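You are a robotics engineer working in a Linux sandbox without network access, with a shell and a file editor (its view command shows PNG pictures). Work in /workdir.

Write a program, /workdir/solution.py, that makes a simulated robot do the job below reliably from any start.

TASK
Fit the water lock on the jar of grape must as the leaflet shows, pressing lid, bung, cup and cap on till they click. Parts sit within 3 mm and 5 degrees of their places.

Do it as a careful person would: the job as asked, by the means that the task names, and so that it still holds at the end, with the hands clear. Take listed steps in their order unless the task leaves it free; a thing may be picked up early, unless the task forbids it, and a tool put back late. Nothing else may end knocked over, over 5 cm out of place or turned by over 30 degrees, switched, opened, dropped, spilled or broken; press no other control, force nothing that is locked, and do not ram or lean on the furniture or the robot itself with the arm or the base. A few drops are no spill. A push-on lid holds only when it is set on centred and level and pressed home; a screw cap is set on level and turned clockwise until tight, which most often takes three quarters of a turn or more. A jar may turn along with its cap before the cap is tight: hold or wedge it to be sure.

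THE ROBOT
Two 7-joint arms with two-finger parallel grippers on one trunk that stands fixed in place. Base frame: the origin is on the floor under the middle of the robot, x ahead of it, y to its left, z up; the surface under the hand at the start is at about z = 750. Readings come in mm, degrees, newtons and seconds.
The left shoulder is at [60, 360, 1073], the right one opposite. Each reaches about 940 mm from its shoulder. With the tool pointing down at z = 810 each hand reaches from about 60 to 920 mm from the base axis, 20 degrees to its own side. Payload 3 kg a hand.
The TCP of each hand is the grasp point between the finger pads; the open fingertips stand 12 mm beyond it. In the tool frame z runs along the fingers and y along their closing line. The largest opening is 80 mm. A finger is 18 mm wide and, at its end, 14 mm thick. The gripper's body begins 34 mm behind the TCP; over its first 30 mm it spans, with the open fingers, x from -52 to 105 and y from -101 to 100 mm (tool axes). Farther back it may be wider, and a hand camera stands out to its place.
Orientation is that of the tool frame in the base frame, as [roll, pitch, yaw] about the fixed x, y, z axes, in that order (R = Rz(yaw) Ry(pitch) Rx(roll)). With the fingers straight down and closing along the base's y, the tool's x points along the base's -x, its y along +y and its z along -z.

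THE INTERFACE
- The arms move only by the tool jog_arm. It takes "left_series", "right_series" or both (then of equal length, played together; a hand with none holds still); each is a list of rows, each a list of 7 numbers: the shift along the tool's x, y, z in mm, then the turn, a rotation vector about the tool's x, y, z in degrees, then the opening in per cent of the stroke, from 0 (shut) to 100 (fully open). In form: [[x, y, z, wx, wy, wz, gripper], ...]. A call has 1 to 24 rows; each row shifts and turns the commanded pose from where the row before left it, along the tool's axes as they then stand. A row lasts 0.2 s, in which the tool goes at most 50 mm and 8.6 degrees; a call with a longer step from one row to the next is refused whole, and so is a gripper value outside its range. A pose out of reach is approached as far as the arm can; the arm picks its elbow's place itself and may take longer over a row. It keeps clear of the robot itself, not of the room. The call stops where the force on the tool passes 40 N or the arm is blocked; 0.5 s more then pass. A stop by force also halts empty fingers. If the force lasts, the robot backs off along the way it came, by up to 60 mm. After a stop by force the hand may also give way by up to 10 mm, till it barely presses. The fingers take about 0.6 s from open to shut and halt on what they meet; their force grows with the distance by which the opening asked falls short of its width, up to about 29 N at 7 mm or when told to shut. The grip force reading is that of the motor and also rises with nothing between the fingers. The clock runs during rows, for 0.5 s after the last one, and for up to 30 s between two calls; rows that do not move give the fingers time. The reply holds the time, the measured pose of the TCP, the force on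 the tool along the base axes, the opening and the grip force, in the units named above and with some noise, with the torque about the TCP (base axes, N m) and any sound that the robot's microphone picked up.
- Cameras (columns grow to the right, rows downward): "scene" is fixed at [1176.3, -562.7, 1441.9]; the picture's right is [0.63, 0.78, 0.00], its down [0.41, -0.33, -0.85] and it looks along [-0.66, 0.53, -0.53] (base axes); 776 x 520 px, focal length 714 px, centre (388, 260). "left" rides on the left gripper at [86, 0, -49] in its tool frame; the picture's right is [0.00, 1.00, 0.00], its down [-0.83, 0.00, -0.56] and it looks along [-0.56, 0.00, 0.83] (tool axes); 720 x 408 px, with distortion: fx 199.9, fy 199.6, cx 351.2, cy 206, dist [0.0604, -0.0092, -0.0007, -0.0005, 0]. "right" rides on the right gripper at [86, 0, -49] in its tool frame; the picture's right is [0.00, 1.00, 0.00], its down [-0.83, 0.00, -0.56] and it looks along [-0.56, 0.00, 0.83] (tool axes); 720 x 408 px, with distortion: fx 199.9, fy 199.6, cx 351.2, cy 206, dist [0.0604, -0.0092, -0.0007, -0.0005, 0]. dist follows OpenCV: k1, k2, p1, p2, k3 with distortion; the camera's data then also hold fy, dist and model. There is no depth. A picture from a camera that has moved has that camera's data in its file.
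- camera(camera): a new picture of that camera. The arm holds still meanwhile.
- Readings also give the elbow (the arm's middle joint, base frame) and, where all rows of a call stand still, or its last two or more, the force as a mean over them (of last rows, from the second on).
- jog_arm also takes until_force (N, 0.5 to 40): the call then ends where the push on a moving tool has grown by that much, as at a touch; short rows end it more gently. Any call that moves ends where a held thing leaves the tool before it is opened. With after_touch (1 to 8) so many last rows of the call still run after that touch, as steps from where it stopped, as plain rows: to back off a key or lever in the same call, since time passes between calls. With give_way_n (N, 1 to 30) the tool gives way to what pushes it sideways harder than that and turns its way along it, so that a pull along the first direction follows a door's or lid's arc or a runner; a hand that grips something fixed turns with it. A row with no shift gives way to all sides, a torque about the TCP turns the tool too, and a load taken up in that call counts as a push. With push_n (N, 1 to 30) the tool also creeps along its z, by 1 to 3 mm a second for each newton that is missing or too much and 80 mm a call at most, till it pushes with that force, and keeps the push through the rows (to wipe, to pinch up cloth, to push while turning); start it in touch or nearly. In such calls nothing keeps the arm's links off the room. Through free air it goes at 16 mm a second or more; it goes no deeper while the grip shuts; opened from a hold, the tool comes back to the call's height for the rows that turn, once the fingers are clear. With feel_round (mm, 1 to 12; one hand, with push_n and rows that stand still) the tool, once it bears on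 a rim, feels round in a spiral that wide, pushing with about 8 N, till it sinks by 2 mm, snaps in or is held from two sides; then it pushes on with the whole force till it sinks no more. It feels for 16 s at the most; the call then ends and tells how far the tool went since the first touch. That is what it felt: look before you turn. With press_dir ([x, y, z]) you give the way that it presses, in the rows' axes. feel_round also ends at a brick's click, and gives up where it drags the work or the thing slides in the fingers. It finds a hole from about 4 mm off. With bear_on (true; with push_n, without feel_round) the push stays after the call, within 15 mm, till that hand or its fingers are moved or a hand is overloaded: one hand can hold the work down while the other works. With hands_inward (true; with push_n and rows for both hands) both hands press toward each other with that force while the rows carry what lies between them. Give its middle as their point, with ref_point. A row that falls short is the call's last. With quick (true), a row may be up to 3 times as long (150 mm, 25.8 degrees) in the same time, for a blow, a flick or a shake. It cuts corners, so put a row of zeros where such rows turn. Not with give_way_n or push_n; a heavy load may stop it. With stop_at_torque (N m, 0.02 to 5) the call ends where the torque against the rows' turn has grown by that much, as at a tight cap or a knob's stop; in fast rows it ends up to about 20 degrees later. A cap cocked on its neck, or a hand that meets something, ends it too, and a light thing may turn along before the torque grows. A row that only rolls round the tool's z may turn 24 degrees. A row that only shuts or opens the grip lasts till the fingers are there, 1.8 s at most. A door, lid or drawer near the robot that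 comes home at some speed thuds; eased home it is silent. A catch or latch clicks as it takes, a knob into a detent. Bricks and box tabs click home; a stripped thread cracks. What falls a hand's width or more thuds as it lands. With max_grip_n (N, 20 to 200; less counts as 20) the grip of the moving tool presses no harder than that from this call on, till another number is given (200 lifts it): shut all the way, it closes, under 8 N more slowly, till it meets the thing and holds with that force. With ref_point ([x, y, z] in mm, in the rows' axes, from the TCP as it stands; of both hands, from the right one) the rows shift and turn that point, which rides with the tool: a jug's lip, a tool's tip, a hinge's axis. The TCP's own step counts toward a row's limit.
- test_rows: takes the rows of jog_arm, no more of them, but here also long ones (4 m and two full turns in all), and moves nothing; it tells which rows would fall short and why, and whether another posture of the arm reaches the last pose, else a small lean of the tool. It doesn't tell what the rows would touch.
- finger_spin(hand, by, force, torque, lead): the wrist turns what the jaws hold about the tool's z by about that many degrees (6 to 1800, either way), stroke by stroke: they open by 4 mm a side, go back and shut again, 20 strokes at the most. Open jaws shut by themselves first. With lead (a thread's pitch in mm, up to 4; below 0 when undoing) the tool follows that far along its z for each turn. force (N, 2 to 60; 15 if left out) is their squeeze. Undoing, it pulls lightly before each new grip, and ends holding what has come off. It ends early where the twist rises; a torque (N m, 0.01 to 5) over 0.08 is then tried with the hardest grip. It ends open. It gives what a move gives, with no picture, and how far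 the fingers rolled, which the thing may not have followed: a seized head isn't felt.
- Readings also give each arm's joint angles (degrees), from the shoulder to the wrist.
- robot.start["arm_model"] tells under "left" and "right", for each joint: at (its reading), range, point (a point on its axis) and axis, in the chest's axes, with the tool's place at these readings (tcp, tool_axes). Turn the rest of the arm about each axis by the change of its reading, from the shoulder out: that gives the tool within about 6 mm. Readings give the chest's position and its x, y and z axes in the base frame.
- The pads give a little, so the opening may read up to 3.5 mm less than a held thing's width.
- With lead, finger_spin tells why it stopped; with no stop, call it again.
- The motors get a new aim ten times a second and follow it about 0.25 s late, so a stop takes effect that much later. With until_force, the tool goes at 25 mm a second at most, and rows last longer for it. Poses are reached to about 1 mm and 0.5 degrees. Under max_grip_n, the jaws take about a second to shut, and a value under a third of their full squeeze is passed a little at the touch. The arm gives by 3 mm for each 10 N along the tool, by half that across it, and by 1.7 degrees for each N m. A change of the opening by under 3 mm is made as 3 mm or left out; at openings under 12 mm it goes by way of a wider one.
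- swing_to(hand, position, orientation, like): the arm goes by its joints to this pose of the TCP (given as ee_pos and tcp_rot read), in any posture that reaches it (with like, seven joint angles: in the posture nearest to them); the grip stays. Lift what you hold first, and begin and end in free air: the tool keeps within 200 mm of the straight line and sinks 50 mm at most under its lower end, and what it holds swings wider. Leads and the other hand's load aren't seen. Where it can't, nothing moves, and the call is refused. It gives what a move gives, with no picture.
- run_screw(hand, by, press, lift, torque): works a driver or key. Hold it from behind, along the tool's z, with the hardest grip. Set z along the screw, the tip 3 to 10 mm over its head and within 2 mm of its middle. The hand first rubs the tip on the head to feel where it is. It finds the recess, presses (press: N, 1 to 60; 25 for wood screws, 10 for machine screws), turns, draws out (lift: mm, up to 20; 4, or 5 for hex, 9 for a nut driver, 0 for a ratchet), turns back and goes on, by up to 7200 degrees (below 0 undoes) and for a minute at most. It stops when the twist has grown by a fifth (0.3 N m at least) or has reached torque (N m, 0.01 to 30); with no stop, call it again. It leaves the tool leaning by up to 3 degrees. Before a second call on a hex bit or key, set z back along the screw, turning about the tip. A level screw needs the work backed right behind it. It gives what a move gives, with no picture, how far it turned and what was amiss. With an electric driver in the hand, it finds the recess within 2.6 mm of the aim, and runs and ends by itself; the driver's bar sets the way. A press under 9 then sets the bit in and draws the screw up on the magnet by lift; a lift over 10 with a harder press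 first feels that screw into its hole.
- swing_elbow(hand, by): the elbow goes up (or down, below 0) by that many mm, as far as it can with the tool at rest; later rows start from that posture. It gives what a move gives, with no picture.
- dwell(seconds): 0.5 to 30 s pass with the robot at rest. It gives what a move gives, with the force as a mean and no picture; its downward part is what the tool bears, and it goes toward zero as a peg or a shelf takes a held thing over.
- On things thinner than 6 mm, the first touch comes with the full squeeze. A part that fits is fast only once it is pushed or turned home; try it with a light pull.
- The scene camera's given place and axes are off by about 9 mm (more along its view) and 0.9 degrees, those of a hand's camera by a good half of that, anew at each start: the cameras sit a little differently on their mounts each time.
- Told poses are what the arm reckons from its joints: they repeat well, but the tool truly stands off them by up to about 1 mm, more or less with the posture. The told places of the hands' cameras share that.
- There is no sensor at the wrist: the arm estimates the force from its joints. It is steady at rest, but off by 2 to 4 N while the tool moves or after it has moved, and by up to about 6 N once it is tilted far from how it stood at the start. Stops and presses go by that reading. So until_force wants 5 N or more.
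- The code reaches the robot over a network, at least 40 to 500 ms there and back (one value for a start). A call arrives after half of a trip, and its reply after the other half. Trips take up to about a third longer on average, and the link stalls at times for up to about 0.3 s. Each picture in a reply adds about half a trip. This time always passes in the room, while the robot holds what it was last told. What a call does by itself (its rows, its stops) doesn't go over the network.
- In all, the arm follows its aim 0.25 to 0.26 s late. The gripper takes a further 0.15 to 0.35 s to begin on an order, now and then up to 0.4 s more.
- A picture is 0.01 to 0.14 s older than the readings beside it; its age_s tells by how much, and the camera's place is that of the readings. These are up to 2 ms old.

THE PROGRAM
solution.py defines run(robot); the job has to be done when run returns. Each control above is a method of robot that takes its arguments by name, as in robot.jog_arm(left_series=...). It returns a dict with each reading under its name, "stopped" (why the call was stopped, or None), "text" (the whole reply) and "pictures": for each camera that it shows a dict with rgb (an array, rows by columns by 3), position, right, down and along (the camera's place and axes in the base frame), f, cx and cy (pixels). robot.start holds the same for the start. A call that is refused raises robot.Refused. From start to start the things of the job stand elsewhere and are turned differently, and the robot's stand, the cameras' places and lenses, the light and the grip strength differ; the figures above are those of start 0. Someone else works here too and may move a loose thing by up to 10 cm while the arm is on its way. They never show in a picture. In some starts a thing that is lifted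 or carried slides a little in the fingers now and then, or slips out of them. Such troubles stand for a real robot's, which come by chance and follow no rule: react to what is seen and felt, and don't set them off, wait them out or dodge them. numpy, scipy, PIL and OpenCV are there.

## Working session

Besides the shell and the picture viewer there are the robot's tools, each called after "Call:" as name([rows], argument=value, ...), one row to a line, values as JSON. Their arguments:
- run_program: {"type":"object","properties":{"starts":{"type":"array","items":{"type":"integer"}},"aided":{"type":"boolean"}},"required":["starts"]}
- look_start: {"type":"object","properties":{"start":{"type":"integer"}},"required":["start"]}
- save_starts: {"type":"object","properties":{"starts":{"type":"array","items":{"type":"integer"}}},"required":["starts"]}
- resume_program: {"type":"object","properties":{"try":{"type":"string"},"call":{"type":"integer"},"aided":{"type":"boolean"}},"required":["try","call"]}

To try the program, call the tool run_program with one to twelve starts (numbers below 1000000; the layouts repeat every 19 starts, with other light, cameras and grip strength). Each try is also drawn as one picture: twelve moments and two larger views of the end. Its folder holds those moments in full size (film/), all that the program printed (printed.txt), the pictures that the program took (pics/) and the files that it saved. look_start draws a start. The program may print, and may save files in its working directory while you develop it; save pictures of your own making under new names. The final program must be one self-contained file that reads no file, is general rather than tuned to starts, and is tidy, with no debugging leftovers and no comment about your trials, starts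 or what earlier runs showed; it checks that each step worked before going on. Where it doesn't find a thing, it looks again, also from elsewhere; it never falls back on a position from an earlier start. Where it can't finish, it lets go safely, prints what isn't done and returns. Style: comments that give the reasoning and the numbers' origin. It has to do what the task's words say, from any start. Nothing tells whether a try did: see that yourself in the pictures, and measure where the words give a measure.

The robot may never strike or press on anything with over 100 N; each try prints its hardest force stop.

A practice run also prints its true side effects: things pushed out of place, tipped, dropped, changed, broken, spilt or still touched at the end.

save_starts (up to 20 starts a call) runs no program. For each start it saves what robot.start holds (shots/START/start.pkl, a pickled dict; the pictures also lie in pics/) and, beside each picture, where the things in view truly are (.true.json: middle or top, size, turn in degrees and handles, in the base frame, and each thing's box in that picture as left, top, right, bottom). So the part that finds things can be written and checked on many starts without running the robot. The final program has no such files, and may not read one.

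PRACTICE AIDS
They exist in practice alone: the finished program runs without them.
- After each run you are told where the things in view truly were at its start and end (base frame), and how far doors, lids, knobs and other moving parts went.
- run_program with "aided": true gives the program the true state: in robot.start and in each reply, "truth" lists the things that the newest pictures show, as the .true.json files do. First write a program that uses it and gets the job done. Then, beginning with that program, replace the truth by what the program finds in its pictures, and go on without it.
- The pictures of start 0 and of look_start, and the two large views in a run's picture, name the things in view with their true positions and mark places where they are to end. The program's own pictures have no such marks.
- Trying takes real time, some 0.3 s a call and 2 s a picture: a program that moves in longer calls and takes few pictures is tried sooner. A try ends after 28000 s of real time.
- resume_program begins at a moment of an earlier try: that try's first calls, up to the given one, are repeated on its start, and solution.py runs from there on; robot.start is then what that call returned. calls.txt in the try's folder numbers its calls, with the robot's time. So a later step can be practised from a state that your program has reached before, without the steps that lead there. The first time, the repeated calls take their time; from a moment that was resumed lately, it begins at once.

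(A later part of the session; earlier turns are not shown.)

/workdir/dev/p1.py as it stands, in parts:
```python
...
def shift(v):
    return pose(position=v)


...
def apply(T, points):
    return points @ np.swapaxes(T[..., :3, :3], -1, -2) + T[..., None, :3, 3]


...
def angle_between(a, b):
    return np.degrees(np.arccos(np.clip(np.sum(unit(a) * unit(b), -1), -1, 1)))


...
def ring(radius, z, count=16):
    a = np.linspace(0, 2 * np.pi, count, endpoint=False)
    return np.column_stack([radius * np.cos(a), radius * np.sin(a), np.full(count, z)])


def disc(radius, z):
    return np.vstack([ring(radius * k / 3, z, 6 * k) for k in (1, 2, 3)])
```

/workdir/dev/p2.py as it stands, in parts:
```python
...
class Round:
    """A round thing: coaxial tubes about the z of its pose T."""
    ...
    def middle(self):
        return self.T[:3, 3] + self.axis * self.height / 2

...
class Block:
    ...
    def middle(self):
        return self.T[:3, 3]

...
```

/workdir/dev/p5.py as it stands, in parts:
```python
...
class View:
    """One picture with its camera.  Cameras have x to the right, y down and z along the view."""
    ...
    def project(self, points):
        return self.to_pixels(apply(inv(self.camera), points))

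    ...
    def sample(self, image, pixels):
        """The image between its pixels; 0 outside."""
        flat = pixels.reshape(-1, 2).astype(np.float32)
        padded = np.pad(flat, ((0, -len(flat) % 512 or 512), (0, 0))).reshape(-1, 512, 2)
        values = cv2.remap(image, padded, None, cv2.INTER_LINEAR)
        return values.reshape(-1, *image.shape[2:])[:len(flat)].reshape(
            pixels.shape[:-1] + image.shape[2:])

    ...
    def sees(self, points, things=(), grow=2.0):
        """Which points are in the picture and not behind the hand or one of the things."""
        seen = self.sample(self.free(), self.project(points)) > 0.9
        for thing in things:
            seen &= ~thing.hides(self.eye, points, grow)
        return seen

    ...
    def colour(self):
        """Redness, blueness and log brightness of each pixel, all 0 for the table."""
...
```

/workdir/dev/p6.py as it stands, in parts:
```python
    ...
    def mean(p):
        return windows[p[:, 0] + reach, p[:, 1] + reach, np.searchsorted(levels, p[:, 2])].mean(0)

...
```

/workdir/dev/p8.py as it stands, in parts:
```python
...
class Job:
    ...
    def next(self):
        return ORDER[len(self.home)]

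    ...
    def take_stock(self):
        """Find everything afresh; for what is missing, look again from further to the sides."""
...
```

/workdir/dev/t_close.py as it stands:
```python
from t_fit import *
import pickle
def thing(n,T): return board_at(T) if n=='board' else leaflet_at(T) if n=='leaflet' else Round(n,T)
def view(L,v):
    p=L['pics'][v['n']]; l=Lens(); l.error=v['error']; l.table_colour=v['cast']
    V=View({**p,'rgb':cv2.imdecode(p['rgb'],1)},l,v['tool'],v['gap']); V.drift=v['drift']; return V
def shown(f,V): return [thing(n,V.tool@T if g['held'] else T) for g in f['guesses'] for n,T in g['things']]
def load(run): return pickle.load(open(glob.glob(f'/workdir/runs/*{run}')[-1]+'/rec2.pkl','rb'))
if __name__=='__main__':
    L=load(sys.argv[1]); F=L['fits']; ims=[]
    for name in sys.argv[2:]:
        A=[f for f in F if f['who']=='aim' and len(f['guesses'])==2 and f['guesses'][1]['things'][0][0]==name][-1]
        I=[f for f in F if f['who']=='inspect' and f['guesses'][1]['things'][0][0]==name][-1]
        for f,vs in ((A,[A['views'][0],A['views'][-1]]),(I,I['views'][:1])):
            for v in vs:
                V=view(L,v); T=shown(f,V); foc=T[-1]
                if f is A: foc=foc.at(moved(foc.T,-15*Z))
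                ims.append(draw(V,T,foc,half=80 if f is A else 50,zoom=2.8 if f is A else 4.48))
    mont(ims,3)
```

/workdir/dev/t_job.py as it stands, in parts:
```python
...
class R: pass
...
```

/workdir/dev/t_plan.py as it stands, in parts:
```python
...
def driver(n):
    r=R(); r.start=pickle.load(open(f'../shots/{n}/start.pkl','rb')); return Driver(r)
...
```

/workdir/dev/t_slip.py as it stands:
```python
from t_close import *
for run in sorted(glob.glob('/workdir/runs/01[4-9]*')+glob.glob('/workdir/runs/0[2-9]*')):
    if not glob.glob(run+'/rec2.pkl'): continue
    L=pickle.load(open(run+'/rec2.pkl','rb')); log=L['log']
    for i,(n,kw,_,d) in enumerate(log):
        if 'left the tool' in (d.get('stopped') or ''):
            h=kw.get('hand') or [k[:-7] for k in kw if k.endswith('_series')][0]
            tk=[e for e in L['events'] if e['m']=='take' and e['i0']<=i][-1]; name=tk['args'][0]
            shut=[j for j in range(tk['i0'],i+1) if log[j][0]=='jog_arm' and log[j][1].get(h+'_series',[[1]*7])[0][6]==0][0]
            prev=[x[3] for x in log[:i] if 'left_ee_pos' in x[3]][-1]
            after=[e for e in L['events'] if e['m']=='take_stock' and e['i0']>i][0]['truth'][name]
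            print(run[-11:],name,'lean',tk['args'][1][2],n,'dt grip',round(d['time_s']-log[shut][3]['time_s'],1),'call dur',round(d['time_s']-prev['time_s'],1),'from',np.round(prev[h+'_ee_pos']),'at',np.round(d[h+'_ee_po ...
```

```bash
cd /workdir/dev; (while true; do ps -eo rss,etimes,cmd --sort=-rss | sed -n 2p | cut -c1-90; sleep 2; done > /tmp/mem.log 2>&1 &) ; python - <<'E'
from t_close import *
L=load('018_start109'); log=L['log']
i0=[i for i,(n,kw,_,d) in enumerate(log) if 'left the tool' in (d.get('stopped') or '')][0]
print(log[i0][3]['text'][:900])
t=0
for i,(n,kw,_,d) in list(enumerate(log))[i0-3:i0+25]:
    t=d.get('time_s',t); c=[x for x in d.get('truth') or [] if 'cup' in x['name']]
    if c or i<i0+3: print(i,n,t,c and (c[0]['centre'],c[0]['tilt']),d.get('left_finger_gap'))
E
```

```text
time_s: 187.3
left_ee_pos: [530.5, 132.6, 883.7]
left_tcp_rot: [-146.3, -27.2, 143.8]
left_wrist_force: [-3.2, -1.5, 2.0]
left_torque: [0.17, -0.25, 0.05]
left_finger_gap: 0.0
left_finger_force: 34.1
left_joint angles: [11.7, 30.3, 6.1, 105.2, 21.3, 80.8, -20.2]
left_elbow: [284.0, 304.8, 1303.9]
right_ee_pos: [507.2, -472.1, 1178.8]
right_tcp_rot: [-179.8, 0.1, -179.8]
right_wrist_force: [-0.7, -2.5, 1.8]
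right_torque: [0.27, 0.14, 0.04]
right_finger_gap: 80.0
right_finger_force: 0.2
right_joint angles: [-13.1, -18.0, -0.7, 122.1, -0.4, 75.9, -13.9]
right_elbow: [40.9, -357.1, 1399.3]
chest position: [-0.5, -0.6, 1073.0]
chest axes: [[1.0, -0.0001, 0.0005], [0.0001, 1.0, 0.0005], [-0.0005, -0.0005, 1.0]]
stopped (left hand): the held thing left the tool; the commanded pose is now the measured one
145 jog_arm 184.2 ([462.0, 164.0, 833.0], 90) 41.0
146 jog_arm 185.0 ([462.0, 164.0, 833.0], 90) 41.0
147 camera 185.0 ([462.0, 165.0, 833.0], 90) None
148 swing_to 187.3 ([434.0, 203.0, 773.0], 83) 0.0
149 jog_arm 190.3 ([171.0, 313.0, 758.0], 90) 0.0
150 swing_to 191.7 ([171.0, 313.0, 758.0], 90) 0.0
151 swing_to 193.9 ([171.0, 313.0, 758.0], 90) 0.0
152 swing_to 196.2 ([171.0, 313.0, 758.0], 90) 0.0
153 swing_to 198.4 ([171.0, 313.0, 758.0], 90) 0.0
154 jog_arm 200.1 ([171.0, 313.0, 758.0], 90) 80.0
155 jog_arm 200.9 ([171.0, 313.0, 758.0], 90) 80.0
156 camera 200.9 ([171.0, 313.0, 758.0], 90) None
157 swing_to 204.8 ([171.0, 313.0, 758.0], 90) 80.0
158 jog_arm 205.6 ([171.0, 313.0, 758.0], 90) 80.0
159 jog_arm 206.4 ([171.0, 313.0, 758.0], 90) 80.0
160 camera 206.4 ([171.0, 313.0, 758.0], 90) None
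161 swing_to 209.1 ([171.0, 313.0, 758.0], 90) 80.0
162 jog_arm 209.9 ([171.0, 313.0, 758.0], 90) 80.0
163 jog_arm 210.7 ([171.0, 313.0, 758.0], 90) 80.0
164 camera 210.7 ([171.0, 313.0, 758.0], 90) None
165 swing_to 213.1 ([171.0, 313.0, 758.0], 90) 80.0
166 swing_to 215.3 ([171.0, 313.0, 758.0], 90) 80.0
167 swing_to 216.8 ([171.0, 313.0, 758.0], 90) 80.0
168 swing_to 219.0 ([171.0, 313.0, 758.0], 90) 80.0
169 jog_arm 220.6 ([171.0, 313.0, 758.0], 90) 80.0
170 jog_arm 221.4 ([171.0, 313.0, 758.0], 90) 80.0
171 camera 221.4 ([171.0, 313.0, 758.0], 90) None
172 swing_to 224.5 ([171.0, 313.0, 758.0], 90) 80.0
```

Call:
run_program(starts=[104], aided=true)

```text
start 104: the program ran to its end; ended at 1557 s after 1117 calls; force stops 0; side effects: none; picture: runs/019_start104/film.png
truly, at the start (base frame, mm): water lock bell middle [533.0, 112.0, 778.0], turned 51.0 degrees; collared lid middle [678.0, 160.0, 772.0], turned -85.0 degrees; rubber bung middle [609.0, -167.0, 771.0], turned -22.0 degrees; water lock cup middle [759.0, -168.0, 779.0], turned -175.0 degrees; vented cap middle [523.0, -122.0, 763.0], turned -142.0 degrees; water lock leaflet middle [934.0, 276.0, 883.0], turned -93.0 degrees; jar of grape must middle [680.0, -25.0, 840.0], turned -90.0 degrees; wine board middle [660.0, -25.0, 768.0], turned -90.0 degrees
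truly, at the end (base frame, mm): water lock bell middle [677.0, -24.0, 979.0], turned 141.0 degrees; collared lid middle [680.0, -25.0, 928.0], turned -175.0 degrees; rubber bung middle [680.0, -25.0, 941.0], turned -61.0 degrees; water lock cup middle [680.0, -25.0, 969.0], turned -55.0 degrees; vented cap middle [679.0, 719.0, 760.0], turned 170.0 degrees
The lid is fitted.
The bung is fitted.
The cup is fitted.
Trouble: the fingers met something over the bell.
The bell is fitted.
Trouble: a swing of the left arm stopped: stopped (left hand): the held thing left the tool; the commanded pose is now the measured one.
Trouble: the cap stayed on the rim.
Trouble: a swing of the left arm stopped: stopped (left hand): the held thing left the tool; the commanded pose is now the measured one.
Trouble: swing_to was refused: it found no way there; nothing moved.
Trouble: the cap stayed on the rim.
Trouble: the cap was put down to be taken afresh.
Trouble: the cap stayed on the rim.
Trouble: the cap stayed on the rim.
Trouble: a swing of the right arm stopped: stopped (left hand): the held thing left the tool; the commanded pose is now the measured one.
Trouble: the cap stayed on the rim.
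Trouble: a swing of the left arm stopped: stopped (left hand): the held thing left the tool; the commanded pose is now the measured one.
Trouble: swing_to was refused: it found no way there; nothing moved.
Not done: cap not fitted.
```

```bash
cd /workdir/dev; sort -n /tmp/mem.log | tail -2; python t_run.py 019 | cut -c1-900; python t_slip.py | tail -5; python - <<'E'
from scipy.spatial.transform import Rotation as R
print(R.from_euler('xyz',[-146.3,-27.2,143.8],degrees=True).as_matrix()[:,2])
E
```

```text
019_start104 layout 9 FAIL [0.0, 0.0, 0.0, 3.2, 783.6] take_stock 
   lid l c0.1 l0 held[-0.8  0.5  0.2]t3 t[1 0 2]16[1 -1 1] snap aim(stack[-0.7 -0.4]) held[-1.5  2.   0.2]t-3 held[-1.7  1.3  0.5]t-3 insp[0.5 1.  0.7]t0 
   bung r c0.2 l0 t[1 0 1]16[1 0 0]24[2 0 -1] snap aim(stack[-1.6 -0.3]) insp[ 0.5  0.3 -0.9]t1 
   cup r c1.0 l40 t[1 0 22]F16[2 -1 -2] snap aim(stack[-1.1 -1.5]) held[ 2.9  0.7 -1.3]t-1 held[ 3.  -0.2 -1.2]t-1 insp[-0.4 -1.7 -0.3]t2 
   bell r c0.3 l0 aim(stack[-1.1 -0.9]) insp[-2.8 -0.1 -1.2]t0 true[-3.  0.] nudge !!the fingers met something over the bell back_off take_stock insp[-3.  -0.2 -1. ]t0 true[-3.  0.] insp[-2.9 -0.2 -0.8]t0 true[-3.  0.] nudge insp[-3.2 -0.  -0.6]t0 true[-3.  0.] nudge insp[-2.2 -0.3 -1.1]t0 true[-2. -1.] 
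   cap l c0.2 l10  !!a swing of the left arm stopped: stopped (left hand): the held thing left the tool; the commanded pose is now the measured one back_off take_stock 
   cap l c0.0 l0 held[ 0.4  0.4 -1.8]t-149 t[1 0 12]F16[1 0 11]  !!the cap stayed on the rim aim(stack[-0.   0.4]) held[-0.7  0.2 -2.1]t-179 SLID[4.8 0.1] held[ 0.2 -0.  -1.4]t-179 held[-0.4 -0.1 -1.5]t-179 back_off take_stock thud !!a swing of the left arm stopped: stopped (left hand): the held thing left the tool; the commanded pose is now the measured one back_off take_stock !!swing_to was refused: it found no way there; nothing moved insp-none back_off take_stock insp-none 
   cap l c0.6 l-10 held[ 0.2  0.2 -2. ]t-180 t[0 0 12]F16[1 0 11]  !!the cap stayed on the rim aim(stack[-0.7 -0.1]) held[-0.5  1.6 -2.2]t-180 SLID[5.3 0.2] held[-0.4  1.8 -1.6]t-180 held[-0.5  1.9 -1.5]t-180 back_off take_stock put_down held[ 0.4  0.4 -1.3]t-180 back_off take_stock 
   cap l c1.2 l20 held[ 1.1  1.  -2. ]t-179 t[0 0 11]F16[0 0 11]  !!the cap stayed on the rim aim(stack[-0.7  0.9]) held[ 0.6  0.3 -2. ]t-179 held[ 0.9 -0.2 -1.6]t-179 held[ 0.9  0.2 -1.8]t-179 back_off take_stock t[-1 0 11]F16[0 0 10]  !!the cap stayed on the rim aim(stack[-0.7  0.8]) held[-0.2  0.  -1.4]t-179 SLID[3.9 1.2] held[-0.7  0.5 -1.1]t-179 held[-0.8  0.2 -0.6]t-180 back_off take_stock thud !!a swing of the right arm stopped: stopped (left hand): the held thing left the tool; the commanded pose is now the measured one back_off take_stock insp-none 
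   cap l c1.7 l-20 held[ 0.6  0.9 -1.7]t-180 t[0 -1 11]F16[0 -1 11]  !!the cap stayed on the rim aim(stack[-1.  0.]) held[ 0.5  1.7 -2.6]t-178 SLID[5.2 1. ] held[ 0.8  1.7 -2.5]t-180 held[ 0.3  1.6 -1.9]t-180 back_off take_stock thud !!a swing of the left arm stopped: stopped (left hand): the held thing left the tool; the commanded pose is now the measured one back_off take_stock !!swing_to was refused: it found no way there; nothing moved insp-none back_off
017_start92 bell lean 50 swing_to dt grip 41.5 call dur 2.8 from [ 571. -305. 1131.] at [ 507. -472. 1180.] goal [ 507. -472. 1179.] grip z 767 rest [494.0, -477.0, 762.0] 90
18_start109 cup lean 40 swing_to dt grip 7.8 call dur 2.3 from [499. 171. 836.] at [530. 133. 884.] goal [561.  74. 967.] grip z 782 rest [171.0, 312.0, 758.0] 90
18_start110 bell lean 0 jog_arm dt grip 3.8 call dur 3.0 from [739. 136. 802.] at [739. 136. 858.] goal 0 grip z 802 rest [739.0, 135.0, 778.0] 0
19_start104 cap lean 10 swing_to dt grip 8.6 call dur 1.4 from [ 501. -104.  958.] at [527. -98. 978.] goal [ 596.  -73. 1043.] grip z 772 rest [523.0, -103.0, 763.0] 164
19_start104 cap lean 0 swing_to dt grip 50.5 call dur 1.7 from [ 681.  -25. 1081.] at [ 682.  201. 1148.] goal [ 662.  263. 1161.] grip z 772 rest [669.0, 275.0, 757.0] 180
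[-0.63456877 -0.22313925 -0.73995362]Traceback (most recent call last):
  File "/workdir/dev/t_slip.py", line 9, in <module>
    shut=[j for j in range(tk['i0'],i+1) if log[j][0]=='jog_arm' and log[j][1].get(h+'_series',[[1]*7])[0][6]==0][0]
         ~~~~~~~~~~~~~~~~~~~~~~~~~~~~~~~~~~~~~~~~~~~~~~~~~~~~~~~~~~~~~~~~~~~~~~~~~~~~~~~~~~~~~~~~~~~~~~~~~~~~~~~~^^^
IndexError: list index out of range
```

View /workdir/runs/019_start104/film.png

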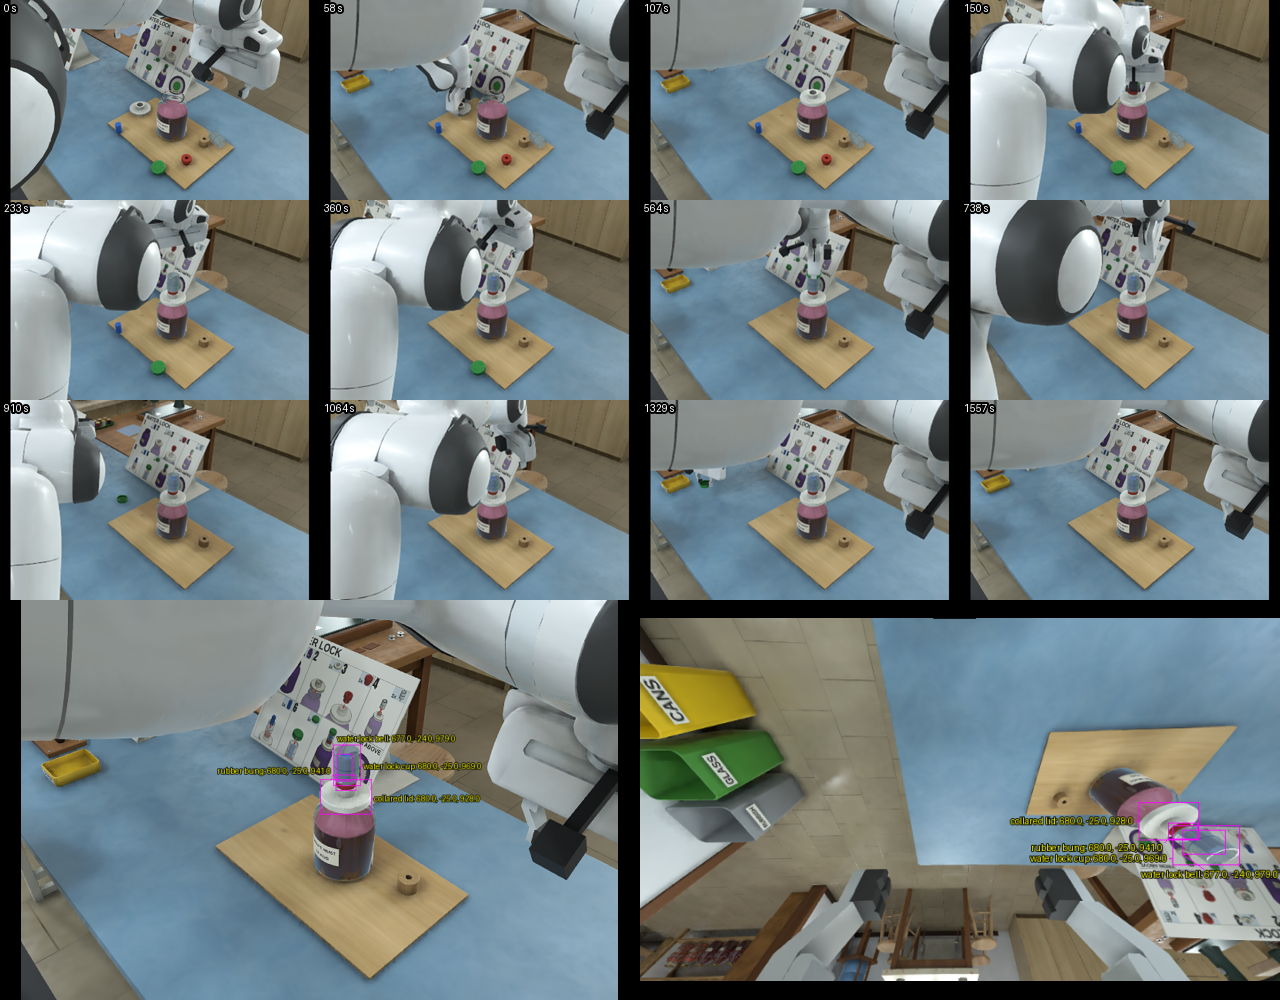

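```bash
cd /workdir/dev; pkill -f "sleep 2" ; pkill -f mem.log; ls ../runs/018_start104/pics | grep png | tr '\n' ' '; cat > t_kill.py <<'E'
from t_job import *
import json,resource,time
L=load('019_start104'); r=R(); r.start=L['start']; J=Job(r)
fs=sorted(glob.glob('/workdir/runs/018_start104/pics/*.png'))[-18:]
V=[]
for f in fs:
    p=json.load(open(f[:-4]+'.json')); p['rgb']=cv2.imread(f)[...,::-1]; h=f[:-4].split('_')[-1]
    v=View(p,J.lenses[h],gap=80); v.tool=v.told@J.mounts[h]; V.append(v)
J.home=['lid','bung']; J.things={'jar':Round('jar',shift([680,-25,758]))}
it=iter([V[:6],V[6:12],V[12:],V[:6],V[:6]])
def survey(c):
    print('survey',c,resource.getrusage(0).ru_maxrss/1e3,time.process_time(),{n:t.middle.round() for n,t in J.things.items()},flush=True); return next(it)
J.survey=survey; J.inspect=lambda *a:None
J.driver.hand_room=lambda *a:100
try: J.take_stock()
except Trouble as t: print(t)
print(resource.getrusage(0).ru_maxrss/1e3)
E
python t_kill.py; cat $(ls ../runs/018_start104/pics/*.json | tail -1) | head -c 600
```

```text
000_left.png 000_right.png 000_scene.png 006_left.png 011_left.png 015_left.png 024_right.png 029_right.png 034_right.png 043_left.png 046_left.png 053_left.png 060_left.png 068_left.png 074_left.png 079_left.png 096_left.png 101_left.png 109_right.png 112_right.png 118_right.png 125_right.png 133_right.png 138_right.png 144_right.png 162_right.png 166_right.png 173_right.png 175_right.png 182_right.png 188_right.png 198_left.png 203_left.png 207_left.png 215_right.png 219_right.png 223_right.png 229_right.png 233_right.png 240_left.png 244_left.png 248_left.png 256_right.png 260_right.png 267_right.png survey [680. -25.   0.] 333.696 0.889816004 {}
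480.796
{"position": [797.4, 154.6, 1140.0], "right": [0.3416, -0.9399, 0.0015], "down": [-0.9374, -0.3406, 0.0727], "along": [-0.0679, -0.0263, -0.9973], "f": 199.9, "cx": 351.2, "cy": 206.0, "fy": 199.6, "dist": [0.0604, -0.0092, -0.0007, -0.0005, 0], "model": "radial", "age_s": 0.035}
```

```bash
cd /workdir/dev; sed -i 's/\[-18:\]/[-14:]/; s/V\[:6\],V\[6:12\],V\[12:\]/V[:6],V[6:8],V[8:]/' t_kill.py; python t_kill.py; ps aux --sort=-rss | head -5 | cut -c1-200; cat /sys/fs/cgroup/memory.max /sys/fs/cgroup/memory.events 2>/dev/null; ls -la --time-style=full-iso ../runs/018_start10[345]/film.png ../runs/018_start104/pics/267_right.png ../runs/018_start104/pics/000_left.png
```

```text
survey [680. -25.   0.] 306.124 0.724628509 {}
survey [680. 225.   0.] 457.8 12.995570438 {'jar': array([679., -25., 841.]), 'lid': array([679., -25., 928.]), 'bung': array([679., -25., 942.]), 'board': array([659., -25., 750.]), 'leaflet': array([838., 280., 751.]), 'holder': array([ 719., -151.,  772.]), 'bell': array([533., 113., 778.]), 'cap': array([ 522., -122.,  763.])}
485.632
USER       PID %CPU %MEM    VSZ   RSS TTY      STAT START   TIME COMMAND
root         1  0.4  0.3  65936 13632 ?        S<Ll 15:29   1:09 /process_api --firecracker-init --addr 0.0.0.0:2024 --max-ws-buffer-size 32768 --block-local-connections --log-vsock-port 5002 --contro
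agent     7612  0.0  0.1   7112  4240 ?        R    20:00   0:00 ps aux --sort=-rss
agent      445  0.0  0.0   6032  3504 ?        Ss   15:29   0:00 bash /dev/fd/3
-rw-r--r-- 1 agent agent 1470123 1970-01-01 00:00:00.000000000 +0000 ../runs/018_start103/film.png
-rw-r--r-- 1 agent agent 1475146 1970-01-01 00:00:00.000000000 +0000 ../runs/018_start104/film.png
-rw-r--r-- 1 agent agent  470896 1970-01-01 00:00:00.000000000 +0000 ../runs/018_start104/pics/000_left.png
-rw-r--r-- 1 agent agent  326381 1970-01-01 00:00:00.000000000 +0000 ../runs/018_start104/pics/267_right.png
-rw-r--r-- 1 agent agent 1443000 1970-01-01 00:00:00.000000000 +0000 ../runs/018_start105/film.png
```

```bash
cd /workdir/dev; sed -i 's/V\[:6\],V\[6:8\],V\[8:\]/V[:6],V[8:],V[8:]/' t_kill.py; echo "print({n:t.middle.round() for n,t in J.things.items()})" >> t_kill.py; python t_kill.py; sed -n 1,3p ../runs/018_start104/calls.txt; cat ../runs/018_start104/calls.txt | wc -l
```

```text
survey [680. -25.   0.] 306.2 0.789336575 {}
survey [680. 225.   0.] 457.836 13.44909549 {'jar': array([679., -25., 841.]), 'lid': array([679., -25., 928.]), 'bung': array([679., -25., 942.]), 'board': array([659., -25., 750.]), 'leaflet': array([838., 280., 751.]), 'holder': array([ 719., -151.,  772.]), 'bell': array([533., 113., 778.]), 'cap': array([ 522., -122.,  763.])}
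survey [ 680. -275.    0.] 513.264 22.223939642 {'jar': array([678., -25., 841.]), 'lid': array([678., -25., 928.]), 'bung': array([678., -25., 942.]), 'board': array([658., -25., 750.]), 'leaflet': array([838., 280., 751.]), 'holder': array([ 719., -151.,  772.]), 'bell': array([533., 113., 778.]), 'cap': array([ 522., -122.,  763.])}
survey [680. 475.   0.] 533.952 29.783157247 {'jar': array([678., -25., 841.]), 'lid': array([678., -25., 928.]), 'bung': array([678., -25., 942.]), 'board': array([658., -25., 750.]), 'leaflet': array([838., 280., 751.]), 'holder': array([ 719., -151.,  772.]), 'bell': array([533., 113., 778.]), 'cap': array([ 522., -122.,  763.])}
533.952
{'jar': array([679., -25., 841.]), 'lid': array([679., -25., 928.]), 'bung': array([679., -25., 942.]), 'board': array([659., -25., 750.]), 'leaflet': array([838., 280., 751.]), 'holder': array([ 719., -151.,  772.]), 'bell': array([533., 113., 778.]), 'cap': array([ 522., -122.,  763.]), 'cup': array([1114.,  705.,  772.])}
1 1.5 s swing_to
2 3.7 s swing_to
3 5.2 s jog_arm
232
```

```bash
cd /workdir/dev; cat > t_nudge.py <<'E'
from t_close import *
for run in sorted(glob.glob('/workdir/runs/'+sys.argv[1]+'*')):
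    if not glob.glob(run+'/rec2.pkl'): continue
    L=pickle.load(open(run+'/rec2.pkl','rb')); log=L['log']
    for k,e in enumerate(L['events']):
        if e['m']!='nudge': continue
        c=np.array(e['truth']['cup']['centre']); c[2]=998
        ins=[x for x in L['events'] if x['m']=='inspect' and 'bell' in x['things']]
        b=[x for x in ins if x['i1']<=e['i0']][-1]; a=[x for x in ins if x['i0']>=e['i1']][0]
        f=lambda x:(x['things']['bell'][:2,3]-x['things']['jar'][:2,3]).round(1)
        print(run[-8:],'before',f(b),'after',f(a),'stack err',(b['things']['jar'][:2,3]-c[:2]).round(1))
        js=[i for i in range(e['i0'],e['i1']) if 'until_force' in log[i][1]]
        for i in range(js[0]-1,js[-1]):
            n,kw,_,d=log[i]; h=[k[:-7] for k in kw if k.endswith('_series')][0]
            print('    ',h,len(kw[h+'_series']),(np.array(d[h+'_ee_pos'])-c-[0,0,12]).round(1),'yaw',round(d[h+'_tcp_rot'][2]),np.round(d[h+'_wrist_force'],1),(d['stopped'] or '')[:30])
E
python t_nudge.py 01[789]
```

```text
_start76 before [1.3 1.2] after [0.5 0.1] stack err [ 0.2 -0.2]
     right 1 [ 0.9 -0.3 19.5] yaw -137 [ 1.  -1.4  0.1] 
     right 12 [ 1.3 -0.1  0.3] yaw -137 [ 0.3 -0.9  0.4] stopped in row 12 (right hand)
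     right 3 [ 0.5 -1.3  0.5] yaw -137 [ 0.2 -0.8 -0.1] 
_start77 before [1.5 2.5] after [-0.2  1.1] stack err [0.  1.2]
     left 1 [ 0.7  2.7 18.4] yaw 60 [-0.4  0.1 -0.5] 
     left 12 [1.  2.2 0.9] yaw 59 [-0.8  0.3  0. ] stopped in row 11 (left hand):
     left 5 [-0.7  0.1  0.9] yaw 59 [-1.1  0.1 -0.1] 
_start93 before [-1.9 -0.1] after [-1.8 -0.1] stack err [ 1.9 -0.6]
     right 1 [ 0.9 -0.6 19. ] yaw -175 [-0.6  0.3  1. ] 
     right 12 [ 1.4 -0.6  1.1] yaw -175 [0.  1.2 2. ] stopped in row 12 (right hand)
     right 3 [ 2.7 -0.6  1.1] yaw -175 [-0.9  1.6  1.5] 
_start93 before [-1.8 -0.1] after [-1.6  0.1] stack err [ 1.9 -0.5]
     right 1 [ 1.   0.3 19.3] yaw -174 [ 1.4  0.2 -0.1] 
     right 12 [ 1.5 -1.   1. ] yaw -174 [0.7 0.  1.8] stopped in row 12 (right hand)
     right 3 [ 2.5 -1.   1. ] yaw -174 [-0.1 -1.3  1.3] 
start102 before [0.9 1.4] after [-0.   1.1] stack err [-0.5  1. ]
     right 1 [-0.3  2.3 18.4] yaw -120 [-0.7 -1.2  0.3] 
     right 12 [0.  1.6 0.6] yaw -120 [-1.8 -0.4 -0.2] stopped in row 12 (right hand)
     right 3 [-1.   0.8  0.8] yaw -120 [-0.9 -0.4 -0.3] 
start103 before [-0.2  3. ] after [-0.5  0.6] stack err [-0.8  0.8]
     right 1 [-0.2  3.1 17.6] yaw -86 [ 0.1 -0.1  1.1] 
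     right 12 [-1.   1.7  0.9] yaw -86 [-0.4  0.6  1.9] stopped in row 11 (right hand)
     right 5 [-1.3 -0.7  1.3] yaw -86 [-0.3  1.   0.3] 
start107 before [3.5 1. ] after [0.3 0.1] stack err [-1.3  0.1]
     right 1 [ 0.4  0.5 19.3] yaw -165 [-1.9 -1.2  2.1] 
     right 12 [0.7 0.6 0.4] yaw -166 [-1.9 -0.9 -0.1] stopped in row 12 (right hand)
     right 6 [-3.  -0.7  0.7] yaw -166 [-0.5 -1.8  0.4] 
start110 before [ 1.7 -0.1] after [-0.7  0.4] stack err [ 0.4 -0.2]
     left 1 [ 2.2 -0.3 19. ] yaw 177 [-0.6 -1.4 -0.5] 
     left 12 [ 1.5 -0.4  1.1] yaw 177 [ 0.2 -0.7  0.1] stopped in row 12 (left hand):
     left 3 [-0.9 -0.3  0.9] yaw 177 [ 1.  -0.6 -0.4] 
start104 before [-2.8 -0.1] after [-3.  -0.2] stack err [-1.5  0. ]
     right 1 [-3.5  0.1 19.3] yaw -178 [-0.8  0.2  1.5] 
start104 before [-2.9 -0.2] after [-3.2 -0. ] stack err [-1.4  0.1]
     right 1 [-2.4 -0.3 19.1] yaw -175 [-1.6  0.2  0.4] 
     right 12 [-2.2  0.   0.9] yaw -175 [-2.2  0.7  1.8] stopped in row 12 (right hand)
     right 5 [0.6 0.1 1. ] yaw -175 [-2.3  0.2  0.5] 
start104 before [-3.2 -0. ] after [-2.2 -0.3] stack err [-1.1 -0. ]
     right 2 [-2.4 -0.1 19.1] yaw -178 [-1.3 -1.7  1.1] 
     right 12 [-2.4  0.2  0.8] yaw -178 [-2.3  0.1  1.8] stopped in row 12 (right hand)
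     right 5 [ 0.4 -0.2  0.9] yaw -178 [-2.3  0.   1.2] 
```

```bash
cd /workdir/dev; cat t_fit.py | head -30; cat mont.py; cat > t_cap.py <<'E'
from t_close import *
ims=[]
for run,ks in (('019_start104',None),('018_start103',None)):
    L=load(run)
    F=[f for f in L['fits'] if f['who'].startswith('measure_loose/4') and f['guesses'][0]['things'][0][0]=='cap']
    S=[f for f in L['fits'] if f['who']=='fit_fixtures' and any(g['things'][0][0]=='cap' for g in f['guesses'])]
    for f in (F[3:9] if '104' in run else F[:3])+(S[2:3] if '104' in run else S[:1]):
        cap=[Round(*g['things'][0]) for g in f['guesses'] if g['things'][0][0]=='cap'][0]
        for v in f['views'][:3]:
            V=view(L,v); p=V.project(cap.middle[None])[0].round().astype(int); h=int(200*45/np.linalg.norm(V.eye-cap.middle))
            im=cv2.getRectSubPix(V.rgb,(2*h,2*h),tuple(map(float,p))); ims.append(cv2.resize(im,(240,240),interpolation=cv2.INTER_CUBIC).clip(0,255).astype(np.uint8))
ims+= [0*ims[0]]*(-len(ims)%6)
cv2.imwrite('v.png',np.vstack([np.hstack(ims[i:i+6]) for i in range(0,len(ims),6)])[...,::-1])
E
python t_cap.py
```

```text
from t_col import *
import time
def draw(v,things,focus,half=40,zoom=4,reach=2):
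    c=v.project(focus.middle[None])[0]; 
    M=np.array([[zoom,0,zoom*(half-c[0])],[0,zoom,zoom*(half-c[1])]])
    im=cv2.warpAffine(v.rgb,M,(int(2*half*zoom),)*2,flags=cv2.INTER_CUBIC).clip(0,255).astype(np.uint8)
    for t in things:
        if t.name in('leaflet',) and t is not focus: continue
        P,n,f,w,o=match_edges(v,t,things,reach)
        if not len(P): continue
        for u,fi,wi in zip(v.project(P),f,w):
            cv2.circle(im,tuple((M@[*u,1]).round().astype(int)),1,(0,255,0) if wi>0.2 and abs(fi)<0.7 else (255,255,0) if wi>0.2 else (255,0,0),-1)
    return im
def truth_things(n):
    T=layout_truth(n); j=T['jar']; sg=np.sign(j['yaw'])
    out={'jar':Round('jar',shift([*j['centre'][:2],758])),'board':board_at(shift([j['centre'][0]+20*sg,j['centre'][1],750]))}
    out['holder']=Round('holder',shift(out['board'].middle+[-70*sg,120*sg,8]))
    for k in('lid','bung','bell','cap'):
        if T[k]['tilt']==0: out[k]=Round(k,shift([*T[k]['centre'][:2],758]))
    return out
if __name__=='__main__':
  for n,run in survey_runs()[:10]:
    s,V,lens=views_of(run); V=V[:6]
    for c in HANDS: lens[c].table_colour=np.median([v.table_colour() for v in V if v.name==c],0)
    TT=truth_things(n); t0=time.time()
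    G={k:Guess([t],(10,10,0.5 if k=='board' else 3),(.1,.1,3) if k in('board','jar','holder') else 5) for k,t in TT.items()}
    fit(list(G.values()),V,reaches=(9,6,4,3,2,1.5),calibrate=True)
    print(n,round(time.time()-t0,1),*[f"{k}{np.round(g.things[0].middle-TT[k].middle,1)}{g.agreement:.2f}" for k,g in G.items()])
    print('    ',*[f"{np.round(lens[c].error[:3,3],1)} {Rotation.from_matrix(lens[c].error[:3,:3]).as_rotvec(degrees=True).round(2)} sd{np.sqrt(np.diag(inv(lens[c].information)))[:3].round(1)}" for c in HANDS])
import sys,pickle,cv2,numpy as np
def shots(run):
    L=pickle.load(open(run+'/log.pkl','rb'))
    return [(e[1],e[2],e[3]['pictures'][e[1]]) for e in L['log'] if e[0]=='shot']
def mont(ims,cols,name='/workdir/dev/v.png'):
    h=max(i.shape[0] for i in ims); w=max(i.shape[1] for i in ims)
    ims=[np.pad(i,((0,h-i.shape[0]),(0,w-i.shape[1]),(0,0))) for i in ims]
    while len(ims)%cols: ims.append(ims[0]*0)
    cv2.imwrite(name,np.vstack([np.hstack(ims[i:i+cols]) for i in range(0,len(ims),cols)])[...,::-1])
```

View /workdir/dev/v.png

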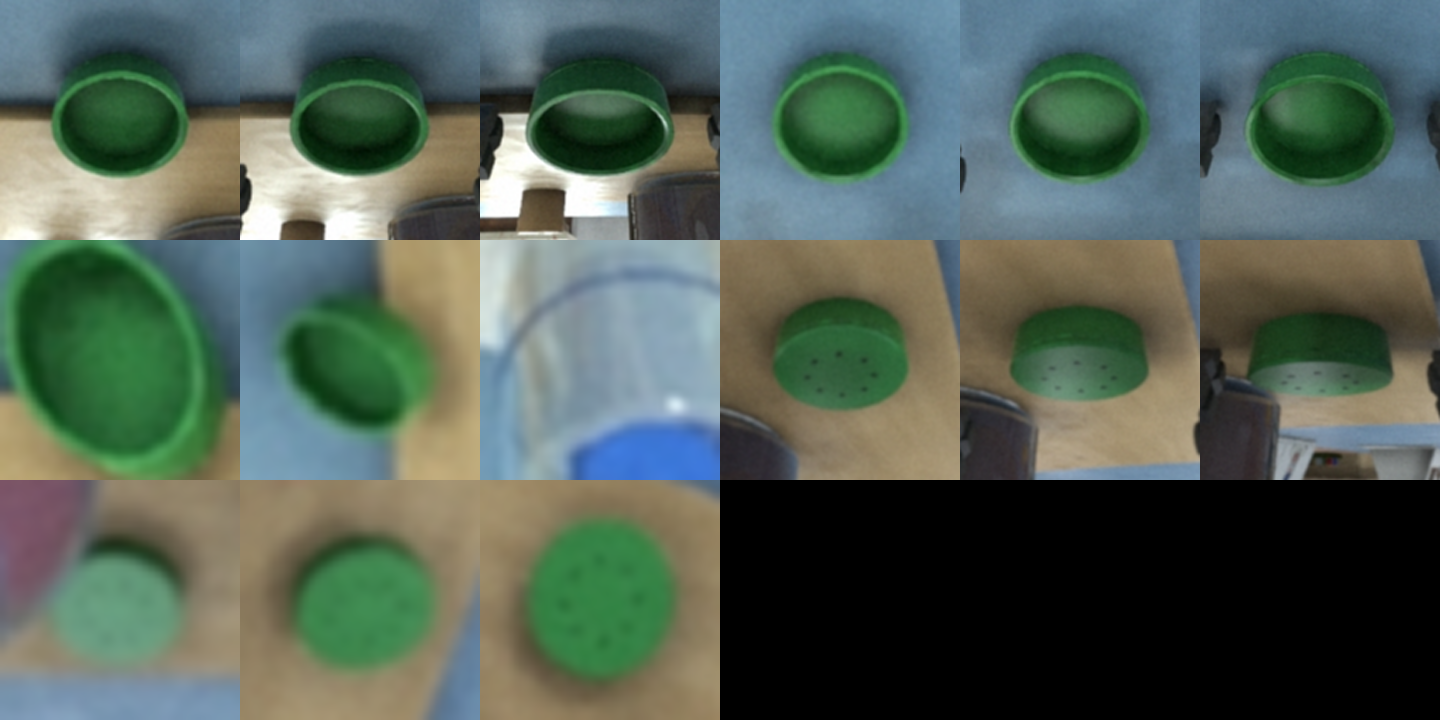

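```bash
cd /workdir/dev; cat > t_cap2.py <<'E'
from t_close import *
def ev(cap,V,things):
    out=[]
    for view in V:
        for h,sign in ((0,-1),(cap.height,1)):
            rim,inside=apply(cap.T,ring(22.8,h)),apply(cap.T,disc(19,h)); sight=view.eye-rim.mean(0)
            if angle_between(sight,sign*cap.axis)<66 and view.sees(rim,things).all():
                rim,inside=(view.sample(view.colour()[2],view.project(p)) for p in (rim,inside))
                out.append((np.median(rim)-np.percentile(inside,25),np.linalg.norm(sight),angle_between(sight,sign*cap.axis)))
    return np.array(out).reshape(-1,3)
for run in sorted(glob.glob('/workdir/runs/01[6-9]*')):
    if not glob.glob(run+'/rec2.pkl') or run.endswith('109'): continue
    L=pickle.load(open(run+'/rec2.pkl','rb'))
    S=[f for f in L['fits'] if f['who']=='fit_fixtures' and any(g['things'][0][0]=='cap' for g in f['guesses'])]
    for f in (S if '104' in run else S[:1]):
        cap=[Round(*g['things'][0]) for g in f['guesses'] if g['things'][0][0]=='cap'][0]
        st=[Round(*t) for t in f['guesses'][0]['things']]
        e=ev(cap,[view(L,v) for v in f['views']],st)
        print(run[-11:],'true tilt',f['truth']['cap']['tilt'],'wmean',np.round((e[:,0]/e[:,1]**2).sum()/(1/e[:,1]**2).sum(),2) if len(e) else None,e[:,0].round(2),e[:,2].round())
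E
python t_cap2.py
```

```text
016_start69 true tilt 0 wmean 0.06 [0.04 0.02 0.07 0.08 0.09] [38. 27. 11. 49. 30.]
016_start70 true tilt 0 wmean 0.06 [0.01 0.04 0.07 0.08] [34. 17. 17. 25.]
016_start71 true tilt 0 wmean 0.09 [0.09 0.07 0.1  0.1 ] [38. 13. 35.  9.]
016_start72 true tilt 0 wmean 0.06 [0.07 0.05 0.04 0.07 0.07] [28. 12. 19. 42. 35.]
016_start73 true tilt 18 wmean 0.1 [0.1  0.08 0.08 0.09 0.14] [43. 17. 37. 60. 54.]
016_start74 true tilt 14 wmean 0.04 [0.06 0.11 0.04 0.02 0.02 0.05] [33. 53. 53. 14. 37. 49.]
016_start75 true tilt 0 wmean 0.04 [ 0.07  0.05 -0.02  0.04  0.05  0.03] [ 6. 24. 35. 33. 47. 41.]
016_start86 true tilt 0 wmean 0.08 [0.08 0.08 0.06 0.08 0.1 ] [31. 16. 17. 42. 32.]
017_start76 true tilt 20 wmean 0.07 [0.09 0.06 0.08 0.06 0.07] [47. 23. 38. 62. 55.]
017_start77 true tilt 0 wmean 0.07 [0.08 0.06 0.07 0.07 0.06] [35. 22. 13. 49. 31.]
017_start92 true tilt 18 wmean 0.08 [0.06 0.08 0.09 0.08 0.1 ] [44. 18. 39. 60. 55.]
017_start93 true tilt 14 wmean 0.04 [ 0.06  0.12  0.07  0.   -0.02  0.05] [34. 53. 53. 16. 39. 50.]
18_start100 true tilt 0 wmean 0.06 [0.03 0.03 0.06 0.09 0.1  0.06] [36. 22. 15. 44. 49. 31.]
18_start101 true tilt 17 wmean 0.0 [ 0.13 -0.02 -0.1   0.08 -0.01] [56. 47. 22. 52. 26.]
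18_start102 true tilt 0 wmean 0.05 [0.04 0.04 0.05 0.08] [33. 14. 20. 26.]
18_start103 true tilt 0 wmean 0.05 [0.08 0.08 0.04 0.02] [32.  4. 41. 17.]
18_start105 true tilt 0 wmean 0.06 [0.05 0.05 0.04 0.13 0.07] [32. 17. 17. 43. 33.]
18_start106 true tilt 0 wmean 0.04 [0.01 0.06 0.04 0.05 0.02] [27. 43.  5. 28. 33.]
18_start107 true tilt 0 wmean 0.05 [0.03 0.04 0.05 0.04 0.07] [38. 26. 11. 49. 30.]
18_start108 true tilt 0 wmean 0.06 [0.04 0.04 0.06 0.08] [34. 16. 19. 25.]
18_start110 true tilt 0 wmean 0.05 [0.02 0.05 0.05 0.09 0.03] [29. 11. 21. 42. 35.]
18_start111 true tilt 18 wmean 0.08 [0.06 0.07 0.07 0.08 0.13] [45. 20. 41. 61. 55.]
19_start104 true tilt 16 wmean 0.03 [ 0.05  0.1  -0.01 -0.01  0.07] [32. 53. 15. 42. 52.]
19_start104 true tilt 16 wmean 0.04 [ 0.05  0.11  0.01 -0.    0.07] [31. 52. 16. 43. 52.]
19_start104 true tilt 164 wmean 0.49 [0.65 0.55 0.41 0.44 0.44] [33. 55. 23. 49. 59.]
19_start104 true tilt 180 wmean 0.49 [0.62 0.47 0.53 0.37] [43. 51. 39. 27.]
19_start104 true tilt 180 wmean 0.6 [0.58 0.7  0.64 0.53 0.49] [41. 48. 56. 63. 56.]
19_start104 true tilt 180 wmean 0.57 [0.6  0.65 0.52 0.43 0.53] [23. 24. 43. 56. 50.]
```

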